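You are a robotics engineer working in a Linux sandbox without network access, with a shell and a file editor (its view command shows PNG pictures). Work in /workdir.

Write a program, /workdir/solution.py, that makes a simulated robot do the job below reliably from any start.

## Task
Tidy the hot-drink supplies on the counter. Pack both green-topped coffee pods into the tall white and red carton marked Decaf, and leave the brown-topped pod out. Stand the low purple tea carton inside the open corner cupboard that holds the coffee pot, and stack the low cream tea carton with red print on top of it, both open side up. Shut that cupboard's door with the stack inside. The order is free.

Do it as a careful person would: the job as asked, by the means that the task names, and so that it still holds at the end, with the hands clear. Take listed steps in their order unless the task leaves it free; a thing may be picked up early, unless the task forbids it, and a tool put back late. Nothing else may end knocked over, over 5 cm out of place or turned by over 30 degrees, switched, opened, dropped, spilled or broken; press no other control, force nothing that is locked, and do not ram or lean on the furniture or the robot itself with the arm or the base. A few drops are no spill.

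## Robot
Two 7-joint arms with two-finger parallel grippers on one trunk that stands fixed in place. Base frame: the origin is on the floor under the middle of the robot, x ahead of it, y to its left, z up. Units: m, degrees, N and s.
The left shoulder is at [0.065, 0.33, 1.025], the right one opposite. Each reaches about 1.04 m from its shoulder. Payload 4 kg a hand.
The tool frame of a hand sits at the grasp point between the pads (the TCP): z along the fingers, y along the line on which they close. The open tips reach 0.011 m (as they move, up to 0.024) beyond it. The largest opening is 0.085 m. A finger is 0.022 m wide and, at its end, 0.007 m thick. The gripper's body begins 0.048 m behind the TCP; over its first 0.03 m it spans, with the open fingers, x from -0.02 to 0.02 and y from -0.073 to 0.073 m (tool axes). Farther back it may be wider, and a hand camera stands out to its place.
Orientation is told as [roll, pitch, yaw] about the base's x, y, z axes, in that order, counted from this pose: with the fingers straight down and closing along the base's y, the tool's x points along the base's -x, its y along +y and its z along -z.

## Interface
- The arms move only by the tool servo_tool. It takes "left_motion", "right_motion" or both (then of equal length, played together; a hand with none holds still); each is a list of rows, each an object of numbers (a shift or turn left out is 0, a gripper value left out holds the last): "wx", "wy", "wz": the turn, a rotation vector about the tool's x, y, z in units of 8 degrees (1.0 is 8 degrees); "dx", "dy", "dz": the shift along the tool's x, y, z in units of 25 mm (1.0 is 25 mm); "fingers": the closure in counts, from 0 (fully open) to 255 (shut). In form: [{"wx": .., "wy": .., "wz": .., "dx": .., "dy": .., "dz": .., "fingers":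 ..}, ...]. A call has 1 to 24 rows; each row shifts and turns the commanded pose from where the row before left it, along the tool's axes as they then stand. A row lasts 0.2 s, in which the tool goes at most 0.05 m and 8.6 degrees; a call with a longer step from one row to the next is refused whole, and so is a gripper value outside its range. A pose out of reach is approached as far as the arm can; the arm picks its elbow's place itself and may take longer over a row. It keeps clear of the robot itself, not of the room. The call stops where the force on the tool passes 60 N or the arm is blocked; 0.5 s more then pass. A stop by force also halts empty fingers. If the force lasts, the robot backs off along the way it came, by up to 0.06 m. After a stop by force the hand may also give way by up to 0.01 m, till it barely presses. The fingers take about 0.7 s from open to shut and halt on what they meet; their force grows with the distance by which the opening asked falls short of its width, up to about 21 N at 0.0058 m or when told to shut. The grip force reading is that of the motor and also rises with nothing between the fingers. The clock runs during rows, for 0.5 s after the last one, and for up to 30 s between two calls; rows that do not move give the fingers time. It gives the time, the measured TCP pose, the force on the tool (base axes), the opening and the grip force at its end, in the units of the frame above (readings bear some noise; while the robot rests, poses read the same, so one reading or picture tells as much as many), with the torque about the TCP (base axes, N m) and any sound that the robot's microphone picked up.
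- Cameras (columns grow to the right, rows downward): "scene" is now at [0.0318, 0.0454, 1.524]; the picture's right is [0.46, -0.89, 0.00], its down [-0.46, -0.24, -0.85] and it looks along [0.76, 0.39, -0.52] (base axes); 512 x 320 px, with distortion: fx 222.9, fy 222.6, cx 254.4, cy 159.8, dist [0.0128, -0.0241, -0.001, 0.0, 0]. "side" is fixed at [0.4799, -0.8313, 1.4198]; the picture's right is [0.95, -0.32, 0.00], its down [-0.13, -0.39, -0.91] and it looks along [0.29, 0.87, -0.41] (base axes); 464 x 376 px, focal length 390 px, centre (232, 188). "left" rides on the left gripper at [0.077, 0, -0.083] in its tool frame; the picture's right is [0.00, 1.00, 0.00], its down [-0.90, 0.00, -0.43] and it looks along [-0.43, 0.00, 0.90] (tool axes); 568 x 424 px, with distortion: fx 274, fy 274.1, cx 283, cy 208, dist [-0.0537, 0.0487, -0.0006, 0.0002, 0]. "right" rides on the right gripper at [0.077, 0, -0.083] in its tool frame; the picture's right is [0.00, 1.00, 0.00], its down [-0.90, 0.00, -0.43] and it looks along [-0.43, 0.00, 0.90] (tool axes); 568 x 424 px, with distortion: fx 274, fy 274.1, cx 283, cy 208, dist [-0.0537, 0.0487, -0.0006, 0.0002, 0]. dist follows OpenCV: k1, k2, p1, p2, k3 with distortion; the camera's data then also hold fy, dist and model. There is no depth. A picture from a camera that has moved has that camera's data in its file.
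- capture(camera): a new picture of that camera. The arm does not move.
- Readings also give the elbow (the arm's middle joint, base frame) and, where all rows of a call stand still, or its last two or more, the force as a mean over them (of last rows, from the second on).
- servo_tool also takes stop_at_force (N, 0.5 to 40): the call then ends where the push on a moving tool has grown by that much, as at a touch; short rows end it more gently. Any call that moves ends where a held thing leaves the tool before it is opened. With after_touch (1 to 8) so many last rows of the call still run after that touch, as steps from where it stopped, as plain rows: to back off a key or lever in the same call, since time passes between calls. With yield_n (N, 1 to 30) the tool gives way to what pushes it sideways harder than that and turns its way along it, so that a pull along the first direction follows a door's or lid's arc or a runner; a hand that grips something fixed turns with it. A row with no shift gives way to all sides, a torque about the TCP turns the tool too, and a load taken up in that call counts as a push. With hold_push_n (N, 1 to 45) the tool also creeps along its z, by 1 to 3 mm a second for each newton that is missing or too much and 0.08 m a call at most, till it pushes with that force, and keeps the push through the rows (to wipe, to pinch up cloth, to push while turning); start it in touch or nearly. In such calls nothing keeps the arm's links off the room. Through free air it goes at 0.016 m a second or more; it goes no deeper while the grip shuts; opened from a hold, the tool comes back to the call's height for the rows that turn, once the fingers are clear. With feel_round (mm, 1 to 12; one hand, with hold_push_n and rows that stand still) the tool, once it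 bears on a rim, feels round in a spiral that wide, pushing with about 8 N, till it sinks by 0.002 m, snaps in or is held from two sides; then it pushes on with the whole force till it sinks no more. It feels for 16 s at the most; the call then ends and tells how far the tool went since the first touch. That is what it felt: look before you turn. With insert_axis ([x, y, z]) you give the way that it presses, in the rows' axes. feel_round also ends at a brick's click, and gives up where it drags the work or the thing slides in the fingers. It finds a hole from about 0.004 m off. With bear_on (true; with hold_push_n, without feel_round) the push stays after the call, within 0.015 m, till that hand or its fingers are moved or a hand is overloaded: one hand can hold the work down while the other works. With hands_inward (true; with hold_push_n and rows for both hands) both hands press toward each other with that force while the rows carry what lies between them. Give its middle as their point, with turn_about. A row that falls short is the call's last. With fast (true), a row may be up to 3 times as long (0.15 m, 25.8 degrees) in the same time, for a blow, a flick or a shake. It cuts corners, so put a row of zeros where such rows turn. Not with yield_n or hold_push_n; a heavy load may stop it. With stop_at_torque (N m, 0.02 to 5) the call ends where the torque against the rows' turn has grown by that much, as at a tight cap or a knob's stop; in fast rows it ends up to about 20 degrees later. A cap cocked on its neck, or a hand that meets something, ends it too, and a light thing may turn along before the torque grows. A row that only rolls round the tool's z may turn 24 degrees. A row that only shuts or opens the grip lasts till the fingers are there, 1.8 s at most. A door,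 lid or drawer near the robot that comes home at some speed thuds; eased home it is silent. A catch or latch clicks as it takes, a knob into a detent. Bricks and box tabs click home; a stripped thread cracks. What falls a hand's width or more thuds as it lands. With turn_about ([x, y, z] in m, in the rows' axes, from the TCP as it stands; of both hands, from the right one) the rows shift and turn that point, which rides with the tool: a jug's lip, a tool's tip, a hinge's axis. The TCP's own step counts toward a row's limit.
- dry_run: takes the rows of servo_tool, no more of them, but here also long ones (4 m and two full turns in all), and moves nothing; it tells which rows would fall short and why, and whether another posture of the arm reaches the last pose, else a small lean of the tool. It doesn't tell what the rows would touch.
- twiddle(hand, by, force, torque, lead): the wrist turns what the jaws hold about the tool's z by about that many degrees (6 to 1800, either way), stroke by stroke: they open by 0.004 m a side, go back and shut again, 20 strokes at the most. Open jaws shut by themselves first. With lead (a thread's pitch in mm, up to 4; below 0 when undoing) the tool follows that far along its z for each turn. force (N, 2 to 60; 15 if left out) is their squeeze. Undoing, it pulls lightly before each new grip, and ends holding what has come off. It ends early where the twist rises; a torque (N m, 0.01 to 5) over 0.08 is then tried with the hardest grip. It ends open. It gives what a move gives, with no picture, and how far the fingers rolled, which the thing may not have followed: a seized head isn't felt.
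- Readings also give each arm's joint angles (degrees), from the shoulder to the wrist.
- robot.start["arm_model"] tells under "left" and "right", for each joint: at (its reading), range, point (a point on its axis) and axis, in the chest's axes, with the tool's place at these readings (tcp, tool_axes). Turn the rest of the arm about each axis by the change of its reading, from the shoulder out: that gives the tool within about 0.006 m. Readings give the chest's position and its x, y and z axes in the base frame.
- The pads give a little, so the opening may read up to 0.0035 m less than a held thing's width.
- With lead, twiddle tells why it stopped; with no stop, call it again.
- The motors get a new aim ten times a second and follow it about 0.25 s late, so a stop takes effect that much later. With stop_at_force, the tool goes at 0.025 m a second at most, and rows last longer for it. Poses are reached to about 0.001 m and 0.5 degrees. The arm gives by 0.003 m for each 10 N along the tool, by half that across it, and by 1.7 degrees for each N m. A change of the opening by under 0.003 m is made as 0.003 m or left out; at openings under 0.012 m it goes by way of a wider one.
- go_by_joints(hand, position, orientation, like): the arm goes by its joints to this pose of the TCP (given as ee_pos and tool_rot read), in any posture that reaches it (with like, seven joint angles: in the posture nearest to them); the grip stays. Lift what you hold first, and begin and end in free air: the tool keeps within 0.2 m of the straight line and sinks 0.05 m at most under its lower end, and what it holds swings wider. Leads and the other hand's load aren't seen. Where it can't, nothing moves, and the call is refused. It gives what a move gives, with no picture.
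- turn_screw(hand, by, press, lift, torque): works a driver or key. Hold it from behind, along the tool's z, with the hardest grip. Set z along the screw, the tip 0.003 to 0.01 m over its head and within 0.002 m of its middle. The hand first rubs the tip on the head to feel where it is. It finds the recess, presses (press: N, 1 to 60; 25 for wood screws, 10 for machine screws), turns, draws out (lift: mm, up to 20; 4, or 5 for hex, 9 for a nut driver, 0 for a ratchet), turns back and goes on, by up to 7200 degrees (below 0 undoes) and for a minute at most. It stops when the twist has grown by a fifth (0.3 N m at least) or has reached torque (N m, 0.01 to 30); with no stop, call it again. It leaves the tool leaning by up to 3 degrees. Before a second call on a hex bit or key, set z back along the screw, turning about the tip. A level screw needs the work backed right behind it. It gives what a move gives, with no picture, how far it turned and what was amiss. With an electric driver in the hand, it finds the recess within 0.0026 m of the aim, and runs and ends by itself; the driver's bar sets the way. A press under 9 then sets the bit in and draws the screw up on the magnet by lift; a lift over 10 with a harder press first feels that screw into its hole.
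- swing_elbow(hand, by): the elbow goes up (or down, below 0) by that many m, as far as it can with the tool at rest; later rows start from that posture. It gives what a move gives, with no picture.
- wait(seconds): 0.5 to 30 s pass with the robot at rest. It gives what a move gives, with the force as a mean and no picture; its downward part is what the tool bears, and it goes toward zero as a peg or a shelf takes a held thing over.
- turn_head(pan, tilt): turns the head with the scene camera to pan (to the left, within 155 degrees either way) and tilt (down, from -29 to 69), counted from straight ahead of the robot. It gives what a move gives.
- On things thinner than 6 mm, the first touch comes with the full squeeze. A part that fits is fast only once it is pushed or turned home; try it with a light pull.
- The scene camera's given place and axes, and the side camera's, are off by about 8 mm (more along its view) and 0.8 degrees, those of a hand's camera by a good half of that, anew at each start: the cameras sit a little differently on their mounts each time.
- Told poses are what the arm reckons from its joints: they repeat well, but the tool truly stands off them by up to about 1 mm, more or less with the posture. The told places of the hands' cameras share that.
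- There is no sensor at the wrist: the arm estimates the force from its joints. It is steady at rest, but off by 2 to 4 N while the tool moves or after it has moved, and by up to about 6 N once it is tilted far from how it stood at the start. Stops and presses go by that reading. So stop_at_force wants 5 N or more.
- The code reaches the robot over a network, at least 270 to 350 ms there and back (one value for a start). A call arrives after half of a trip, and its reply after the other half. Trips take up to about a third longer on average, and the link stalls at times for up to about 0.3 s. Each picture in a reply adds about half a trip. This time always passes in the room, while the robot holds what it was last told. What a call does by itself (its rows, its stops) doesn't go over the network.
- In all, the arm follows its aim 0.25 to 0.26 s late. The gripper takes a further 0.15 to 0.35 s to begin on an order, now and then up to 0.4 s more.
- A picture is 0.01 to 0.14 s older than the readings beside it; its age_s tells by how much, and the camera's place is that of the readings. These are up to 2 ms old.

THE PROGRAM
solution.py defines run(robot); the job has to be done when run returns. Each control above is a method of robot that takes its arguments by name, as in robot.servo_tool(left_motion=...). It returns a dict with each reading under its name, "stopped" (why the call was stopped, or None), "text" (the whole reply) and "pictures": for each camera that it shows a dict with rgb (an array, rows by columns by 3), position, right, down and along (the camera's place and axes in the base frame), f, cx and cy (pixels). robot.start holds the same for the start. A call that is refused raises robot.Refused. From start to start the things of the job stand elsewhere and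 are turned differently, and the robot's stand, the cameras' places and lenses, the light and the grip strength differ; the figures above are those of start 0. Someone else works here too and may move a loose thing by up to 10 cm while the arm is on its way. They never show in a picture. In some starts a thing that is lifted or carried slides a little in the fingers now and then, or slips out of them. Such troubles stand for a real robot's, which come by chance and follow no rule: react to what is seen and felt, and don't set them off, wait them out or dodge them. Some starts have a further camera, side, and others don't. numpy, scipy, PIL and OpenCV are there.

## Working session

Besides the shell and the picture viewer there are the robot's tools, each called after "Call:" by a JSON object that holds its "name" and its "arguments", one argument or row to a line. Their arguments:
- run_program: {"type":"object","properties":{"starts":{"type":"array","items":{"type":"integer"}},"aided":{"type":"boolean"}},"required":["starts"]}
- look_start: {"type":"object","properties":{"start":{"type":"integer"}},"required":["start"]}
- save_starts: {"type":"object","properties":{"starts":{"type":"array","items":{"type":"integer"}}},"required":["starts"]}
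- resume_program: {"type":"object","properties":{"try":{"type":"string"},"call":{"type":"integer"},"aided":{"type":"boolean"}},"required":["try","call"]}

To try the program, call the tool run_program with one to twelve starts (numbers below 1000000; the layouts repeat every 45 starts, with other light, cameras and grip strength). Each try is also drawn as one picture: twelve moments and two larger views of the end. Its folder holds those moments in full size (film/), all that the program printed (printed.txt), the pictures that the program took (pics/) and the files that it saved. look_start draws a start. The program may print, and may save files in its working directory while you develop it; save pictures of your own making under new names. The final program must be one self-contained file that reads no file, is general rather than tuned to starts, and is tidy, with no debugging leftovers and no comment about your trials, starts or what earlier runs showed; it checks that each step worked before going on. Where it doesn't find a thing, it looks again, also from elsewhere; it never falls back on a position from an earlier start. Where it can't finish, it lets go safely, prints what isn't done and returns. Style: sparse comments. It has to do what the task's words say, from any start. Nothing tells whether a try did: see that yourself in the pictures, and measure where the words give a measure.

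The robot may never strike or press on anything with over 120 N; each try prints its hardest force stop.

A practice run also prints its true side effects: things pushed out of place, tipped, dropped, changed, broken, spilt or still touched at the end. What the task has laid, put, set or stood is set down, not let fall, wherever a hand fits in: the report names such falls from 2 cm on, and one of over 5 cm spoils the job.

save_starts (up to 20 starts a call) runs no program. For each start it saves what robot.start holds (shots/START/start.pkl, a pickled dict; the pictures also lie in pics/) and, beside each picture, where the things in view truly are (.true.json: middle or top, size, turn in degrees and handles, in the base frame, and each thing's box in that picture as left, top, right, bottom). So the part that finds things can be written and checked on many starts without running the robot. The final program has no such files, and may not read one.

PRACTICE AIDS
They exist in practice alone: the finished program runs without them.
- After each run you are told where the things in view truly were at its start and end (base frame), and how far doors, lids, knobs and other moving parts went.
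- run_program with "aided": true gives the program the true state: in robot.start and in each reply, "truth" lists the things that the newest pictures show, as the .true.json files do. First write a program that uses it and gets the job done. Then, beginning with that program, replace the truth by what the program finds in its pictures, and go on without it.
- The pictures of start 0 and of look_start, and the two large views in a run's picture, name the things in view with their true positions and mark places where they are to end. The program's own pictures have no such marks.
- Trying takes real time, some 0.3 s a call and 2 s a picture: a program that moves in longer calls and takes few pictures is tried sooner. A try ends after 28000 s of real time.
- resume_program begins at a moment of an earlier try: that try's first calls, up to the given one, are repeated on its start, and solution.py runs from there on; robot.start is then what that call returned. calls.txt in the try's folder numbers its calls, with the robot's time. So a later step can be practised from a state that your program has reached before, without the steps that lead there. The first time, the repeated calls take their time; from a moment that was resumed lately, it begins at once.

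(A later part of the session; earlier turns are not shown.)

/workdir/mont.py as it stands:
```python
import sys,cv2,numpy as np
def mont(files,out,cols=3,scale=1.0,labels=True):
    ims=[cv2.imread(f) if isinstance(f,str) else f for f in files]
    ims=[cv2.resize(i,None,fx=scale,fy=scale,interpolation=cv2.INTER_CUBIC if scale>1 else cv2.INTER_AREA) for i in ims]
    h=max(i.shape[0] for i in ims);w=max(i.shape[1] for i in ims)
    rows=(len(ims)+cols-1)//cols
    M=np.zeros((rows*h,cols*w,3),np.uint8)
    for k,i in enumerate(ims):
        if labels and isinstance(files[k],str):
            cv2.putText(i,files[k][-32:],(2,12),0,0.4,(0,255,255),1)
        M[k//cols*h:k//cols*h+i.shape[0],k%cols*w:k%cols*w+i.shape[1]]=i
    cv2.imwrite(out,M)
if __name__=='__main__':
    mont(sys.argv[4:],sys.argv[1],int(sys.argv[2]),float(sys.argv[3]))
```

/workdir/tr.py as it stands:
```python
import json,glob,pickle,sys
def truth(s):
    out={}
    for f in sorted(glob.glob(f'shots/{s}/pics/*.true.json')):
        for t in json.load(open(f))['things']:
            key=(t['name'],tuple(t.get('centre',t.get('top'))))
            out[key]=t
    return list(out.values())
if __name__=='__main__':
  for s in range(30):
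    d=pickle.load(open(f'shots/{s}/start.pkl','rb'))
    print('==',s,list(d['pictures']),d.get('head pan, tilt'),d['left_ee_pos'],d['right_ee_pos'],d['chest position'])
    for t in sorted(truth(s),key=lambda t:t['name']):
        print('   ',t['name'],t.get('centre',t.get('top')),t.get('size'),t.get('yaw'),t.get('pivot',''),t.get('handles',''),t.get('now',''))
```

```bash
cd /workdir; cat src/c2_fit.py; cat off.py; cat t32.py; ls runs
```

```text
class Wire:
    """Straight edges as rows of points. An edge given with its two faces' normals shows only when they let it."""

    def __init__(self, edges, spacing):
        rows = []
        for a, b, *faces in edges:
            a, b = np.array(a, float), np.array(b, float)
            n = max(1, round(np.linalg.norm(b - a) / spacing))
            first, second, crease = faces or (UP, -UP, True)
            rows += [np.r_[a + (b - a) * (k + 0.5) / n, (b - a) / n, first, second, crease] for k in range(n)]
        self.points, self.steps, self.first, self.second, crease = np.split(np.array(rows), [3, 6, 9, 12], 1)
        self.crease = crease[:, 0] > 0

    def facing(self, eyes):
        first, second = (eyes @ normal.T > (self.points * normal).sum(1) for normal in (self.first, self.second))
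        return np.where(self.crease, first | second, first != second)

    def match(self, views, p, R, sigma):
        """For a batch of poses and each view: the length of the edges that lie on the picture's, and of those in sight."""
        out = np.zeros((2, len(views), len(p)))
        Rt = R.transpose(0, 2, 1)
        points, steps = np.float32(p[:, None] + self.points @ Rt), np.float32(self.steps @ Rt)
        for k, view in enumerate(views):
            towards = view.pose.p - p
            pose, point = np.nonzero(self.facing((Rt @ towards[..., None])[..., 0]))
            pixels = view.project(points[pose, point])
            field = EDGE_UNIT * view.at(view.edges(sigma * max(1, 0.3 / np.linalg.norm(towards.mean(0)))), pixels)
            shown = field[:, 2] > 0.5
            pose, point, field = pose[shown], point[shown], field[shown]
            u, v = (view.project(points[pose, point] + steps[pose, point]) - pixels[shown]).T
            length = np.hypot(u, v) + 1e-6
            weight = np.minimum(length, 8)
            along = (field[:, 0] * (v * v - u * u) - field[:, 1] * 2 * u * v) / length ** 2
            out[:, k] = np.bincount(pose, weight * along, len(p)), np.bincount(pose, weight, len(p))
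        return out

    def scores(self, views, p, R, sigma):
        found, shown = self.match(views, p, R, sigma).sum(1)
        return found / (0.7 * shown + 0.3 * shown.max() + 40)

    def score(self, views, pose):
        return self.scores(views, pose.p[None], pose.R[None], 0.6)[0]

    def fit(self, views, pose, freedom, sigmas=(3, 1.5, 0.6), count=120, trust=0.0):
        """Searches round the pose along the rows of freedom (shift and turn, in its own axes); trust favours staying."""
        random, freedom = np.random.default_rng(0), np.array(freedom, float)
        spread, gone = np.eye(len(freedom)), 0
        for sigma in np.repeat(sigmas, 3):
            tries = random.normal(size=(count, len(freedom))) @ spread.T
            tries[0] = 0
            moves = tries @ freedom
            scores = self.scores(views, pose(moves[:, :3]), pose.R @ turn(moves[:, 3:]), sigma)
            scores *= 1 - trust + trust / (1 + 2 * ((gone + tries) ** 2).sum(1))
            best = tries[np.argsort(-scores)[:max(6, count // 12)]]
            centre = np.average(best, 0, 0.7 ** np.arange(len(best)))
            spread = np.linalg.cholesky((best - centre).T @ (best - centre) / len(best) + 0.2 * spread @ spread.T)
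            move, gone = centre @ freedom, gone + centre
            pose = pose * Pose(move[:3], turn(move[3:]))
        return pose, self.score(views, pose)


def sliding(pose, shift, angle):
    """The freedom of a thing that stays on its support."""
    rows = np.diag([shift, shift, 0, 0, 0, angle])[[0, 1, 5]]
    return np.c_[rows[:, :3] @ pose.R, rows[:, 3:] @ pose.R]


class Shape(Wire):
    """A body lofted through rings of corners, from its base to its top, with sample points on its walls and top."""

    def __init__(self, rings, angular):
        normals = [np.cross(np.roll(low, -1, 0) - low, high - low) for low, high in zip(rings, rings[1:])]
        normals = [np.tile(-UP, (len(rings[0]), 1)), *normals, np.tile(UP, (len(rings[0]), 1))]
        edges, walls = [], []
        for i, k in itertools.product(range(len(rings)), range(len(rings[0]))):
            edges.append((rings[i][k - 1], rings[i][k], normals[i][k - 1], normals[i + 1][k - 1], i in (0, len(rings) - 1)))
            if i:
                edges.append((rings[i - 1][k], rings[i][k], normals[i][k], normals[i][k - 1], angular))
                for u, v in itertools.product(np.linspace(0.1, 0.9, 6) if angular else [0.5], (0.2, 0.5, 0.8)):
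                    low, high = ((1 - u) * ring[k - 1] + u * ring[k] for ring in rings[i - 1:i + 1])
                    walls.append([*(low + v * (high - low)), *normals[i][k - 1] / np.linalg.norm(normals[i][k - 1])])
        super().__init__(edges, 0.007)
        self.walls = np.array(walls)
        self.top = np.array([[*(corner * (part, part, 1)), *UP] for corner in rings[-1] for part in (0.3, 0.6, 0.85)])


def carton_shape(*rings):
    return Shape([np.array([(x, y, z), (-x, y, z), (-x, -y, z), (x, -y, z)]) / 1000 for x, y, z in rings], True)


def pod_shape():
    circle = np.array([heading(angle) for angle in np.radians(np.arange(0, 360, 12))])
    return Shape([radius * circle + z * UP for radius, z in ((0.017, -0.02), (LID_RADIUS, 0.02))], False)


SHAPES = dict(purple=carton_shape((68, 28, -39), (67.5, 30, 7), (63.5, 23.2, 40)),
              cream=carton_shape((68.5, 30, -39), (67.5, 31.5, 8), (62.7, 25, 41)),
              decaf=carton_shape((36.7, 36.7, -75), (38, 38, 26), (31.5, 31.5, 76)),
              green=pod_shape(), brown=pod_shape())


def room_wire():
    worktop, door = Pose.flat(*WORKTOP), Room(Pose.flat(0, 0, 0)).door()
    right, left = OPENING_Y
    edges = [((-0.003, y, SHELF_Z), (-0.003, y, OPENING_TOP)) for y in (left, right, right - 0.018, right - 0.025)]
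    edges += [((-0.002, right, z), (-0.002, left, z)) for z in (COUNTER_Z, SHELF_Z, OPENING_TOP)]
    outline = np.c_[WORKTOP_OUTLINE, np.full(len(WORKTOP_OUTLINE), COUNTER_Z)]
    edges += [worktop(outline[[i, j]]) for i, j in ((0, 1), (1, 2), (-1, 0), (-3, -2))]
    edges += [worktop([(0.62, y, 0.988) for y in (-0.73, 0.18)]), worktop([(0.305, y, 1.314) for y in (-0.34, 0.17)]),
              door([(x, DOOR_FACES[1], DOOR_Z[0]) for x in (0, DOOR_WIDTH)])]
    return Wire(edges, 0.025)


def door_wire():
    """The lower and free edges of the door's outer face, and its grooves."""
    corners = [(x, DOOR_FACES[0], z) for x, z in ((0, DOOR_Z[0]), (DOOR_WIDTH, DOOR_Z[0]), (DOOR_WIDTH, DOOR_Z[1]))]
    grooves = [[(x, DOOR_FACES[0], z) for x in (0.03, 0.345)] for z in 0.924 + 0.0199 * np.arange(14)]
    return Wire([corners[:2], corners[1:], *grooves], 0.015)


def guess_cupboard(views):
    """Likely poses of the cupboard, from matching the worktop's outline to where the pictures show granite."""
    grid = Grid(Pose.flat(0, 0, 0), (-0.5, 1.5), (-1.3, 1.3), 0.004)
    best, looks = np.zeros((2, *grid.shape), np.float32)
    for view in views:
        strength, shown = speckle(*view.plan(grid, COUNTER_Z), 4)
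        if shown.sum() > 500:
            best = np.maximum(best, shown * strength / np.percentile(strength[shown], 92))
            looks += shown
    evidence = np.clip((best - 0.72) * 5, -1, 1) * (looks > 0)
    evidence = cv2.resize(evidence, None, fx=0.5, fy=0.5, interpolation=cv2.INTER_AREA)
    coarse = Grid(grid.frame, (-0.5, 1.5), (-1.3, 1.3), 0.008)
    stencil = Grid(grid.frame, (-1.2, 1.2), (-1.2, 1.2), 0.008)
    padded = cv2.copyMakeBorder(evidence, *[stencil.shape[0] // 2] * 4, cv2.BORDER_CONSTANT)
    outline = np.c_[WORKTOP_OUTLINE, np.zeros(len(WORKTOP_OUTLINE))]
    beside = np.array([(0.55, -0.733, 0), *outline[:4], (-0.95, -1.0, 0), (0.55, -1.0, 0)])
    shelf = np.array([*outline[6:8], (0.6, 0.45, 0), (0.3, 0.8, 0)])
    found = []
    for yaw in np.radians(np.arange(-120, 121, 1.5)):
        frame = Pose.flat(0, 0, yaw)
        top = stencil.fill(frame(outline))
        bare = stencil.fill(frame(beside)) | stencil.fill(frame(shelf))
        near_top, near_bare = (cv2.dilate(np.uint8(mask), np.ones((31, 31))) > 0 for mask in (top, bare))
        weights = np.float32(top * np.where(near_bare, 1, 0.2) - 1.0 * (bare & near_top & ~top))
        scores = cv2.matchTemplate(padded, weights, cv2.TM_CCORR)[:coarse.shape[0], :coarse.shape[1]]
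        places = coarse.points(0)
        stand = -places @ frame.R
        scores[(stand[..., 0] > -0.15) | (stand[..., 1] > 0.1)] = -np.inf
        cell = np.unravel_index(scores.argmax(), scores.shape)
        found.append((scores[cell], *places[cell][:2], yaw))
    best = found.index(max(found))
    return [Pose.flat(*found[k][1:]) * Pose.flat(*WORKTOP).inv() for k in range(best - 6, best + 7, 3) if 0 <= k < len(found)]


def fit_cupboard(views, guesses, reach):
    wire = room_wire()
    fits = [wire.fit(views, guess, sliding(guess, reach * part, 2 * reach * part), sigmas, 300) for guess in guesses
            for part, sigmas in ((1, (6, 3, 1.5, 0.6)), (1, (3, 1.5, 0.6)), (0.4, (1.5, 0.6)))]
    return max(fits, key=lambda fit: fit[1])


class Calibration:
    """Finds how the cameras sit on their mounts, from granite specks that several pictures share."""

    def __init__(self):
        self.mounts, self.views, self.specks, self.pairs = {}, [], [], []

    def mount(self, camera):
        return self.mounts.setdefault(camera, np.zeros(6))

    def add(self, views, room):
        for view in views:
            self.pair_up(view, room)
        self.views += views
        self.solve()

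    def pair_up(self, view, room):
        grid = Grid(room.worktop, (-0.3, 0.6), (-0.73, 0.5), 0.0018)
        image, shown = view.plan(grid, COUNTER_Z)
        shown &= grid.fill(room.worktop(np.c_[WORKTOP_OUTLINE, np.zeros(len(WORKTOP_OUTLINE))]))
        keys, traits = cv2.SIFT_create(1500).detectAndCompute(np.uint8(image.mean(2)), np.uint8(shown))
        if len(keys) < 30:
            return
        spots = grid.points(COUNTER_Z, [key.pt[::-1] for key in keys])
        sights = view.sights(view.project(spots))
        for other, other_spots, other_sights, other_traits in self.specks:
            pairs = np.array([(a.queryIdx, a.trainIdx) for a, b in cv2.BFMatcher().knnMatch(traits, other_traits, k=2)
                              if a.distance < 0.75 * b.distance], int).reshape(-1, 2)
            pairs = pairs[np.linalg.norm(spots[pairs[:, 0]] - other_spots[pairs[:, 1]], axis=1) < 0.04]
            if len(pairs) >= 12:
                pairs = pairs[::len(pairs) // 50 + 1]
                self.pairs.append(((view, sights[pairs[:, 0]]), (other, other_sights[pairs[:, 1]])))
        self.specks.append((view, spots, sights, traits))

    def solve(self):
        def misses(values):
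            for mount, part in zip(self.mounts.values(), values.reshape(-1, 6)):
                mount[:] = part
            poses = {view: view.pose for view in self.views}
            out = [values / np.tile(np.repeat([0.006, 0.012], 3), len(self.mounts))]
            for pair in self.pairs:
                rays = [(poses[view].p, sights @ poses[view].R.T) for view, sights in pair]
                first, second = (eye + ray * (COUNTER_Z - eye[2]) / ray[:, 2:] for eye, ray in rays)
                out.append((first - second)[:, :2].ravel() / 0.0012)
            return np.concatenate(out)
        start = np.concatenate(list(self.mounts.values()))
        misses(least_squares(misses, start, loss="soft_l1", x_scale=0.01, max_nfev=25).x)


class Granite:
    """Tells where a picture shows the bare worktop: there its specks agree with those in other pictures."""

    def __init__(self, room):
        self.grid = Grid(room.worktop, (-0.45, 0.6), (-0.75, 0.6), 0.003)
        self.fine = Grid(room.worktop, (-0.45075, 0.6), (-0.75075, 0.6), 0.0015)
        self.grains = []

    def grain(self, view):
        """The picture's specks on the worktop, and the slant under which it sees them."""
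        image, shown = view.plan(self.fine, COUNTER_Z)
        grey, weight = (cv2.resize(np.float32(layer), self.grid.shape[::-1], interpolation=cv2.INTER_AREA)
                        for layer in (np.log(image.mean(2) + 20) * shown, shown))
        sharp, soft = (blur(grey, sigma) / (blur(weight, sigma) + 1e-3) for sigma in (0.8, 2.5))
        specks, sights = (sharp - soft) * (weight > 0.9), view.pose.p - self.grid.points(COUNTER_Z)
        return specks / (np.sqrt(blur(specks ** 2, 2)) + 0.02), np.complex64(sights[..., :2] @ (1, 1j) / sights[..., 2])

    def learn(self, views):
        self.grains = self.grains[:16] + [self.grain(view) for view in views]

    def bare(self, view, points):
        """Whether bare worktop shows in the picture where the points lie."""
        if view.agreement is None:
            own, slant = self.grain(view)
            view.agreement = np.zeros(self.grid.shape, np.float32)
            for other, other_slant in self.grains:
                power = (blur(own ** 2 * (other != 0), 3) + 0.1) * (blur(other ** 2 * (own != 0), 3) + 0.1)
                alike = blur(own * other, 3) / np.sqrt(power) * (abs(slant - other_slant) > 0.3)
                view.agreement = np.maximum(view.agreement, alike)
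        eye = view.pose.p
        behind = eye + (points - eye) * (eye[2] - COUNTER_Z) / np.maximum(eye[2] - points[..., 2:], 1e-3)
        agrees = view.at(view.agreement, self.grid.cells(behind)[..., ::-1]) > 0.65
        return agrees & (view.at(view.colours["white"], view.project(points)) == 0)
import pickle,sys,time,glob,os
os.environ['OMP_NUM_THREADS']=os.environ['OPENBLAS_NUM_THREADS']='1'
for f in sorted(glob.glob('src/[a-d]*.py')): exec(open(f).read())
from tr import truth
from mont import mont
np.set_printoptions(precision=3,suppress=True,linewidth=200)
def tlist(r):
    T=r.get('truth') or []
    return T['things'] if isinstance(T,dict) else T
def world(T):
    g=[t for t in T if t['name']=='appliance garage'][0]
    yaw=np.radians(g['yaw']+90);c=np.array(g['top'])-0.19*heading(yaw)
    return Room(Pose.flat(c[0],c[1],yaw))
def mkviews(st,r,mounts):
    arms={h:Arm(st,h) for h in HANDS}
    balls=np.vstack([arms[h].balls(np.radians(r[h+'_joint angles']),r[h+'_opening']) for h in HANDS])
    return [View(c,p,mounts.setdefault(c,np.zeros(6)),balls) for c,p in r.get('pictures',{}).items()]
def getstart(run):
    if os.path.exists(run+'/start.pkl'): return pickle.load(open(run+'/start.pkl','rb'))
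    return pickle.load(open('shots/%s/start.pkl'%run.split('start')[-1],'rb'))
def runviews(run,st,M):
    r0=dict(st);V=[]
    for i,(t,r) in enumerate(pickle.load(open(run+'/log.pkl','rb'))):
        r0.update(r)
        if r.get('pictures'):
            for v in mkviews(st,r0,M): v.r=dict(r0);v.i=i;v.T=tlist(r);V.append(v)
    return V
def bgr(a): return np.uint8(np.clip(a[...,::-1],0,255)).copy()
def draw(im,v,wire,pose,col=(0,255,255),k=1):
    f=wire.facing(pose.inv()(v.pose.p))
    for p in v.project(pose(wire.points[f])): cv2.circle(im,tuple(np.int32(((p+.5)*k-.5)*16)),8,col,-1,cv2.LINE_AA,4)
def prep(run,n=8):
    st=getstart(run);C=Calibration()
    V0=mkviews(st,st,C.mounts);V=runviews(run,st,C.mounts)
    R=world(truth(int(run.split('start')[-1])))
    C.add([v for v in V0 if v.camera in HANDS]+V[:n],R)
    return st,R,V0,V
def tpose(t): return Pose(t['centre'],turn(UP*np.radians(t['yaw'])))
import json
def picviews(run,a,b,M):
    V=[]
    for f in sorted(glob.glob(run+'/pics/*.png')):
        n,c=f.split('/')[-1][:-4].split('_')
        if not(a<=int(n)<=b) or c not in HANDS: continue
        j=json.load(open(f[:-3]+'json'));j['rgb']=cv2.imread(f)[...,::-1]
        for k,alt in(('f','fx'),): j.setdefault(k,j.get(alt))
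        cam=Pose(j['position'],np.column_stack([j['right'],j['down'],j['along']]))
        on=Pose(CAMERA_AT,Rotation.from_matrix(np.column_stack([[0,1,0],[-.9026,0,-.4305],[-.4305,0,.9026]])).as_matrix());tool=cam*on.inv();hb=hand_balls(0.085)
        v=View(c,j,M.setdefault(c,np.zeros(6)),np.c_[tool(hb[:,:3]),hb[:,3]]);v.i=int(n);V.append(v)
    return V
import pickle,glob,gc
from solution import *
np.set_printoptions(precision=3,suppress=True,linewidth=200)
rows=[]
for f in sorted(glob.glob('runs/020*/log.pkl')+glob.glob('runs/019_start[048]*/log.pkl')):
    try: L=pickle.load(open(f,'rb'));S=pickle.load(open(f.replace('log','start'),'rb'))
    except Exception as e: continue
    arms={h:Arm(S,h) for h in HANDS};last=dict(S)
    for i,(c,r) in enumerate(L):
        A=r.get('args') or {}
        for h in HANDS:
            m=A.get(h+'_motion')
            if m and 'dx' in m[0] and not r['stopped'] and len(m)>3:
                arm=arms[h];q=np.radians(last[h+'_joint angles']);q0=q.copy();P=arm.pose(q)
                for row in m:
                    P=P*Pose(0.025*np.array([row['dx'],row['dy'],row['dz']]),turn(np.radians(8*np.array([row['wx'],row['wy'],row['wz']]))))
                    q=arm.solve(P.p,P.R,q,3)[0][0]
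                qa=np.radians(r[h+'_joint angles']);e=np.linalg.norm(arm.forward(q)[2][0,3]-arm.forward(qa)[2][0,3])
                rows.append((e,f[5:-8],i,h,len(m),np.degrees(q0).round(),np.degrees(q).round(),np.degrees(qa).round()))
        last.update({k:v for k,v in r.items() if 'joint' in k})
    del L;gc.collect()
E=np.array([r[0] for r in rows]);print(len(E),np.percentile(E,[50,90,97,99,100]))
for r in sorted(rows,key=lambda r:-r[0])[:22]: print('%.3f'%r[0],*r[1:])
print('lean back')
for r in rows:
    if r[7][1]<-55 and r[4]>5: print('%.3f'%r[0],*r[1:])
002_start1
005_start0
006_start0
007_start0
008_start0
009_start0
010_start0
011_start0
012_start0
013_start0
014_start0
015_start0
015_start24
015_start5
016_start24
017_start24
018_start24
019_start0
019_start14
019_start26
019_start40
019_start5
019_start8
020_start1
020_start10
020_start11
020_start14
020_start2
020_start26
020_start3
020_start4
020_start5
020_start6
020_start7
020_start9
021_start14
```

```bash
cd /workdir; cat t29.py; timeout 500 python3 t29.py 2>&1 | tail -70; cat runs/021_start14/printed.txt | tail -30
```

```text
import pickle,glob,numpy as np,gc
for f in sorted(glob.glob('runs/0*/log.pkl')):
    try: L=pickle.load(open(f,'rb'))
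    except Exception as e: continue
    seq=[];out=[]
    for i,(c,r) in enumerate(L):
        A=r.get('args') or {};h='left' if 'left_motion' in A else 'right';m=A.get(h+'_motion')
        if m and 'fingers' in m[0] and len(m)<=4 and 45<=m[0]['fingers']:
            seq.append((m[0]['fingers'],r[h+'_opening'],r[h+'_finger_force'],'CRACK' if 'crack' in str(r.get('heard')) else ''))
        else:
            if seq and seq[0][0]<65 and 0.056<seq[-1][1]<0.068:
                nx=[(rr[hh+'_opening'],rr[hh+'_finger_force']) for cc,rr in L[i:i+1] if hh+'_opening' in rr]
                out.append(' '.join('%d:%.1f/%.0f%s'%(a,b*1000,g,k) for a,b,g,k in seq)+' -> '+str(nx))
            seq=[]
        hh=h
    if out: print(f[5:-8]);[print('   ',o) for o in out[:4]]
    del L;gc.collect()
016_start24
    48:69.2/0 57:66.4/0 66:65.2/5 -> [(0.072, 0.0)]
    63:65.2/4 -> [(0.072, 0.0)]
018_start24
    51:68.5/0 61:65.7/1 71:64.4/11 -> [(0.064, 10.7)]
    51:68.0/0 61:65.7/2 71:64.4/11 -> [(0.064, 10.7)]
    51:68.0/0 61:65.7/3 71:64.8/12 -> [(0.0648, 12.4)]
019_start0
    51:68.3/1 61:66.0/2 71:64.8/10 82:63.6/18 -> [(0.0636, 17.2)]
    51:68.3/0 61:64.4/18 -> [(0.066, 1.0)]
    51:68.3/0 61:64.4/18 -> [(0.066, 0.3)]
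    51:68.0/0 61:65.6/2 71:64.8/10 82:64.4/19 -> [(0.0644, 19.4)]
019_start14
    51:68.4/0 61:65.5/2 71:64.0/13 -> [(0.064, 12.7)]
    51:68.4/0 61:65.5/2 71:64.3/15 -> [(0.0643, 14.9)]
    51:68.4/0 61:65.5/1 71:64.8/12 -> [(0.0648, 12.3)]
    51:68.4/0 61:66.0/2 71:64.8/16 -> [(0.0648, 15.2)]
019_start26
    51:68.3/0 61:65.7/2 71:64.4/18 -> [(0.0644, 18.1)]
    51:68.0/0 61:66.0/2 71:64.4/18 -> [(0.0644, 17.2)]
    51:68.3/0 61:61.7/24 -> [(0.0647, 0.0)]
    51:68.0/0 61:65.3/1 71:62.7/8 82:61.1/22 -> [(0.0611, 22.4)]
019_start40
    51:68.4/0 61:63.6/20 -> [(0.0684, 0.1)]
    51:68.4/0 61:65.6/1 71:64.4/11 -> [(0.0644, 10.6)]
    51:68.0/0 61:64.4/22 -> [(0.0656, 1.3)]
    51:68.4/0 61:66.0/1 71:64.8/11 -> [(0.0648, 11.6)]
019_start5
    51:68.5/0 61:63.4/26 -> [(0.0653, 1.5)]
    51:68.5/0 61:65.6/1 71:64.3/8 82:63.7/20 -> [(0.0624, 15.9)]
    51:68.5/0 61:65.6/1 71:64.3/8 82:63.4/19 -> [(0.0634, 19.1)]
    51:67.8/0 61:65.6/2 71:65.3/12 -> [(0.0653, 10.7)]
019_start8
    51:68.4/0 61:65.5/2 71:64.1/14 -> [(0.0641, 13.6)]
    51:68.4/0 61:65.5/2 71:64.3/19 -> [(0.0643, 19.0)]
020_start10
    51:68.4/0 61:64.5/17 71:65.1/7 82:64.5/11 -> [(0.0645, 11.8)]
    51:68.1/0 61:66.0/1 71:65.1/9 82:64.8/15 -> [(0.0648, 14.5)]
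020_start11
    51:68.3/0 61:65.5/1 71:64.0/13 -> [(0.064, 12.3)]
    51:68.3/0 61:65.5/1 71:64.0/12 -> [(0.064, 12.9)]
    51:68.3/0 61:65.5/2 71:64.4/17 -> [(0.0644, 17.0)]
020_start14
    51:68.4/0 61:61.2/25 71:61.9/12 82:60.4/9CRACK 92:59.5/20 -> [(0.0592, 20.9)]
    51:68.4/0 61:66.0/2 71:64.8/15 -> [(0.0648, 15.0)]
020_start2
    51:68.0/0 61:65.6/1 71:64.4/8 82:64.0/13 -> [(0.064, 12.4)]
    51:68.0/0 61:65.6/1 71:64.8/8 82:64.0/13 -> [(0.064, 12.4)]
    51:68.4/0 61:64.4/18 71:64.8/8 82:64.4/15 -> [(0.0644, 15.1)]
020_start3
    51:68.4/0 61:63.6/26 71:64.4/14 -> [(0.0644, 14.2)]
    51:68.0/0 61:66.0/3 71:64.8/16 -> [(0.0648, 15.8)]
020_start4
    51:68.4/0 61:63.3/30 71:64.8/10 82:63.6/22 -> [(0.0636, 21.5)]
    51:68.4/0 61:65.9/2 71:64.8/14 -> [(0.0648, 13.9)]
020_start6
    51:67.9/0 61:65.5/2 71:64.4/9 82:63.5/18 -> [(0.0632, 18.5)]
    51:67.9/0 61:66.1/3 71:64.7/11 -> [(0.0647, 10.4)]
  w t424.0 0.0643 11.9 [0.4, -1.0, -0.2]  [([0.702, 0.238, 0.929], 20.0)]
  w t425.4 0.0643 12.1 [0.5, -0.9, -0.1]  [([0.702, 0.238, 0.929], 20.0)]
f20 t427.2 0.0788 0.0 [0.6, -0.4, -0.9]  [([0.702, 0.238, 0.929], 20.0)]

f45 t428.6 0.0708 0.2 [0.8, -0.5, -0.8]  [([0.702, 0.238, 0.929], 20.0)]
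f68 t430.0 0.0648 7.1 [0.5, -0.6, -0.6]  [([0.702, 0.238, 0.929], 20.0)]
  w t431.4 0.0648 7.1 [0.4, -0.3, -0.6]  [([0.702, 0.238, 0.929], 20.0)]
  w t432.7 0.0648 7.4 [0.4, -0.6, -0.5]  [([0.702, 0.238, 0.929], 20.0)]
f20 t434.5 0.0785 0.0 [0.8, -0.6, -0.9]  [([0.702, 0.238, 0.929], 20.0)]

f51 t435.9 0.0684 0.1 [0.8, -0.5, -0.9]  [([0.702, 0.238, 0.929], 20.0)]
f76 t437.4 0.064 16.7 [0.5, -0.7, -0.5]  [([0.703, 0.238, 0.929], 20.0)]
  w t438.7 0.064 15.8 [0.5, -1.1, -0.3]  [([0.703, 0.238, 0.929], 20.0)]
  w t440.0 0.064 16.8 [-0.1, -0.8, -1.0]  [([0.703, 0.238, 0.929], 20.0)]
f20 t441.9 0.0785 0.1 [0.6, -0.4, -0.7]  [([0.703, 0.238, 0.929], 20.0)]

f55 t443.3 0.0672 0.0 [0.6, -0.4, -0.6]  [([0.703, 0.238, 0.929], 20.0)]
f65 t444.8 0.0648 6.2 [0.3, 0.5, -0.7]  [([0.703, 0.239, 0.929], 20.0)]
  w t446.1 0.0648 6.4 [0.5, 0.6, -0.7]  [([0.703, 0.239, 0.929], 20.0)]
  w t447.5 0.0648 5.6 [0.2, 0.8, -0.6]  [([0.703, 0.239, 0.929], 20.0)]
f20 t449.3 0.0788 0.1 [0.7, 0.3, -0.8]  [([0.703, 0.239, 0.929], 20.0)]

f51 t450.7 0.0688 0.0 [0.8, 0.3, -0.9]  [([0.703, 0.239, 0.929], 20.0)]
f61 t452.2 0.0655 2.9 [0.7, 0.3, -0.8]  [([0.703, 0.239, 0.929], 20.0)]
f71 t453.6 0.0643 11.4 [0.2, 0.1, -0.5]  [([0.703, 0.239, 0.929], 20.0)]
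f82 t455.5 0.0628 22.3 [0.2, -0.8, -0.5]  [([0.704, 0.239, 0.929], 20.0)]
  w t456.9 0.0628 22.5 [0.5, -0.3, -0.4]  [([0.704, 0.239, 0.929], 20.0)]
  w t458.2 0.0628 22.7 [-0.1, 0.5, -0.1]  [([0.704, 0.239, 0.929], 20.0)]
f20 t460.2 0.0792 0.1 [1.2, 0.5, 0.3]  [([0.704, 0.238, 0.929], 20.0)]
```

```bash
cd /workdir; grep -h squeeze runs/020*/printed.txt | awk '{print $(NF-1),$NF}' | sort | tr '\n' ';'; echo; cat runs/020_start11/printed.txt | tail -30; cat runs/020_start2/printed.txt
```

```text
0.002 35.3;0.0024 37.9;0.0031 35.6;0.0032 33.0;0.0479 17.2;0.048 18.5;0.048 19.8;0.0481 18.9;0.0483 19.1;0.0483 19.1;0.0484 16.9;0.0484 16.9;0.0484 17.0;0.0484 17.2;0.0484 18.0;0.0484 18.0;0.0485 17.9;0.0485 18.2;0.0485 18.3;0.0488 19.2;0.0488 20.8;0.0595 20.4;0.0635 18.3;0.0636 21.9;0.064 12.3;0.064 12.6;0.064 12.6;0.064 12.8;0.0644 14.1;0.0644 15.0;0.0644 17.2;0.0645 11.1;0.0647 10.8;0.0648 14.4;0.0648 14.7;0.0648 14.8;0.0648 15.6;
[129 t372 r1635]    follow purple m7.0 e[-2 -1  2]0 
[129 t372 r1637] move cream carton OnWorktop left 60 0.04 1.15
[132 t381 r1652]    follow cream m3.6 e[1 0 0]-0 
[134 t384 r1658]    follow cream m5.0 e[1 0 0]-0 
[136 t388 r1665]    follow cream m4.4 e[1 0 0]-0 
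[137 t391 r1669]    squeeze 0.0031 35.6
[139 t393 r1678]    hold s0.37 e[2 0 1]0 F36 slid 1 turned 0
the cream carton has shifted in the fingers
[145 t410 r1718]    descend -7
[171 t515 r2073] stock 9 views; decaf [ 0.3  -0.35  0.96] e[1 1 0]0; brown [ 0.25 -0.49  0.91] e[0 1 0]; purple [0.27 0.4  0.95] e[-2 -1  2]-1; cream [ 0.16 -0.02  0.93] e[-1  0  0]0
[171 t515 r2074] move cream carton OnPurple left 39 0.085 0.12
[173 t527 r2090]    follow cream m7.6 e[-1  0  0]1 
[175 t529 r2095]    follow cream m7.0 e[-1  0  0]1 
[177 t534 r2101]    follow cream m3.4 e[-1  0  0]1 
[180 t539 r2110]    squeeze 0.0644 17.2
[182 t541 r2116]    hold s0.44 e[-1  0  0]0 F17 slid 1 turned 0
[184 t547 r2129]    hold s0.40 e[-1  0 -2]0 F17 slid 1 turned 0
[186 t551 r2138]    hold s0.37 e[ 0  0 -2]0 F17 slid 2 turned 0
[187 t555 r2146]    follow purple m6.1 e[-1 -2  2]-1 
[189 t559 r2157]    hold s0.38 e[ 0  0 -2]0 F17 slid 2 turned 0
[191 t565 r2169]    descend -2
[195 t572 r2182]    follow cream m8.3 e[ 0  0 -1]0 
[218 t633 r2290] stock 9 views; decaf [ 0.3  -0.35  0.96] e[0 1 0]0; brown [ 0.25 -0.49  0.91] e[0 1 0]; purple [0.27 0.4  0.95] e[-4 -3  2]0; cream [0.27 0.4  1.03] e[ 0  2 -1]0
[219 t640 r2303] door left [0.   0.65 0.   1.2  0.  ]
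the left arm was stopped (left hand): the arm was blocked (upper arm on something outside); the commanded pose is now the measured one
[224 t657 r2333] door seen None
[225 t662 r2345] door left [0.   0.65 0.   1.2  0.  ]
Not done: the cupboard's door is not shut
[232 t696 r2414] CUT
[232 t696 r2414] end
[20 t66 r183] room e [-2.  0.] 0.3
[24 t80 r223] room e [1. 2.] 0.2
[24 t80 r408] stock 9 views; decaf [ 0.15 -0.5   0.96] e[1 0 0]-0; purple [ 0.43 -0.26  0.93] e[0 0 0]0; cream [ 0.12 -0.17  0.93] e[ 1 -1  0]1; brown [ 0.24 -0.59  0.91] e[1 0 0]; green [ 0.08 -0.41  0.91] e[ 1 -1  0]; green [ 0.34 -0.6   0.91] e[1 0 0]
[24 t80 r410] move green pod IntoDecaf left 48 0.078 0.31
[28 t121 r882]    follow green m6.1 e[ 0 -1  0] 
[30 t124 r889]    follow green m5.9 e[ 0 -1  0] 
[32 t128 r898]    follow green m4.0 e[ 0 -1  0] 
[36 t137 r913]    squeeze 0.0488 19.2
[38 t140 r921]    hold s0.35 e[-1  0  1] F20 slid 1 turned 0
[40 t144 r934]    hold s0.36 e[0 0 1] F20 slid 1 turned 0
[40 t144 r935]    follow decaf m3.6 e[ 1 -1  0]-0 
[42 t150 r948]    hold s0.29 e[ 0 -1  0] F19 slid 1 turned 0
[42 t150 r948]    low merit decaf 0.0 e[ 1 -1  0]-0
[42 t150 r948]    follow decaf m0.0 e[ 1 -1  0]-0 
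[44 t156 r964]    descend None
[45 t156 r966]    hold s0.29 e[0 0 2] F19 slid 2 turned 0
[45 t156 r967]    follow decaf m1.6 e[ 1 -1  0]-0 
[46 t159 r973]    heard thud
[49 t163 r983]    follow decaf m3.8 e[ 1 -1  0]-0 
[49 t163 r984] move green pod IntoDecaf right 60 0.078 0.23
[55 t184 r1023]    follow green m6.1 e[0 0 0] 
[57 t188 r1030]    follow green m5.2 e[0 0 0] 
[59 t193 r1040]    follow green m4.7 e[0 0 0] 
[63 t201 r1056]    squeeze 0.048 19.8
[65 t203 r1065]    hold s0.33 e[ 0 -1 -1] F19 slid 2 turned 0
[68 t212 r1094]    hold s0.33 e[ 0 -1 -1] F19 slid 1 turned 0
[68 t212 r1094]    follow decaf m3.6 e[ 1 -1  0]-0 
[70 t217 r1106]    hold s0.34 e[ 0 -1 -1] F20 slid 1 turned 0
[70 t217 r1107]    follow decaf m2.6 e[ 1 -1  0]-0 
[72 t223 r1124]    descend None
[73 t223 r1126]    hold s0.32 e[ 0 -1 -1] F19 slid 1 turned 0
[73 t223 r1127]    follow decaf m1.8 e[ 1 -1  0]-0 
[77 t231 r1145]    follow decaf m3.4 e[1 0 0]0 
[77 t231 r1146] move purple carton OnShelf left 39 0.085 0.42
[82 t279 r1464]    follow purple m8.7 e[ 0 -1  0]0 
[84 t282 r1472]    follow purple m4.0 e[ 0 -1  0]0 
[86 t286 r1483]    follow purple m5.4 e[ 0 -1  0]0 
[90 t296 r1506]    squeeze 0.064 12.6
[92 t298 r1514]    hold s0.39 e[ 0 -1  0]0 F12 slid 1 turned 0
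[95 t307 r1543]    hold s0.27 e[0 0 1]-0 F13 slid 1 turned 0
the purple carton has slipped out of the fingers
[100 t324 r1588]    descend 22
[124 t394 r1716] stock 9 views; decaf [ 0.15 -0.5   0.96] e[2 0 0]0; cream [ 0.12 -0.17  0.93] e[ 1 -1  0]1; brown [ 0.24 -0.59  0.91] e[ 0 -1  0]; purple [0.14 0.27 0.93] e[ 2 -1  0]0
[124 t394 r1717] move purple carton OnShelf left 39 0.085 0.10
[126 t406 r1733]    follow purple m7.6 e[ 2 -1  0]-0 
[128 t408 r1739]    follow purple m2.9 e[ 2 -1  0]-0 
[130 t413 r1746]    follow purple m4.3 e[ 2 -1  0]-0 
[134 t422 r1763]    squeeze 0.064 12.6
[136 t425 r1770]    hold s0.41 e[0 0 1]-0 F12 slid 1 turned 0
[138 t428 r1777]    hold s0.40 e[ 1 -1  0]0 F12 slid 1 turned 0
[140 t434 r1788]    hold s0.39 e[ 1 -1  1]0 F12 slid 1 turned 0
[142 t440 r2000]    descend -1
[146 t477 r2068]    follow purple m7.7 e[ 0 -3  2]-1 
[146 t477 r2069] move cream carton OnPurple left 39 0.085 0.11
[148 t484 r2080]    follow cream m5.7 e[ 0 -1  0]1 
[150 t488 r2086]    follow cream m4.3 e[ 0 -1  0]1 
[152 t493 r2092]    follow cream m4.6 e[ 0 -1  0]1 
[156 t500 r2104]    squeeze 0.0644 15.0
[158 t502 r2111]    hold s0.43 e[ 0 -2 -2]1 F15 slid 2 turned 0
[160 t510 r2127]    hold s0.38 e[3 1 1]1 tilt6 F15 slid 7 turned 4
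[162 t514 r2136]    hold s0.38 e[3 0 1]-0 tilt6 F16 slid 7 turned 4
[163 t518 r2143]    follow purple m7.4 e[ 0 -3  2]-1 
[165 t522 r2156]    hold s0.34 e[3 1 1]0 tilt5 F15 slid 7 turned 4
[167 t528 r2168]    descend -4
[171 t536 r2182]    follow cream m7.6 e[2 0 0]0 
[193 t597 r2287] stock 9 views; decaf [ 0.15 -0.5   0.96] e[ 1 -1  0]1; cream [0.27 0.4  1.03] e[2 0 0]-0; brown [ 0.24 -0.59  0.91] e[ 0 -1  0]; purple [0.27 0.39 0.95] e[ -4 -10   2]1
[194 t606 r2303] door left [0.   0.65 0.   1.2  0.  ]
[202 t643 r2377]    heard click
[203 t646 r2381] door at 0.0
[206 t651 r2391] door seen 0.017453292519943295
Done.
[207 t656 r2400] end
```

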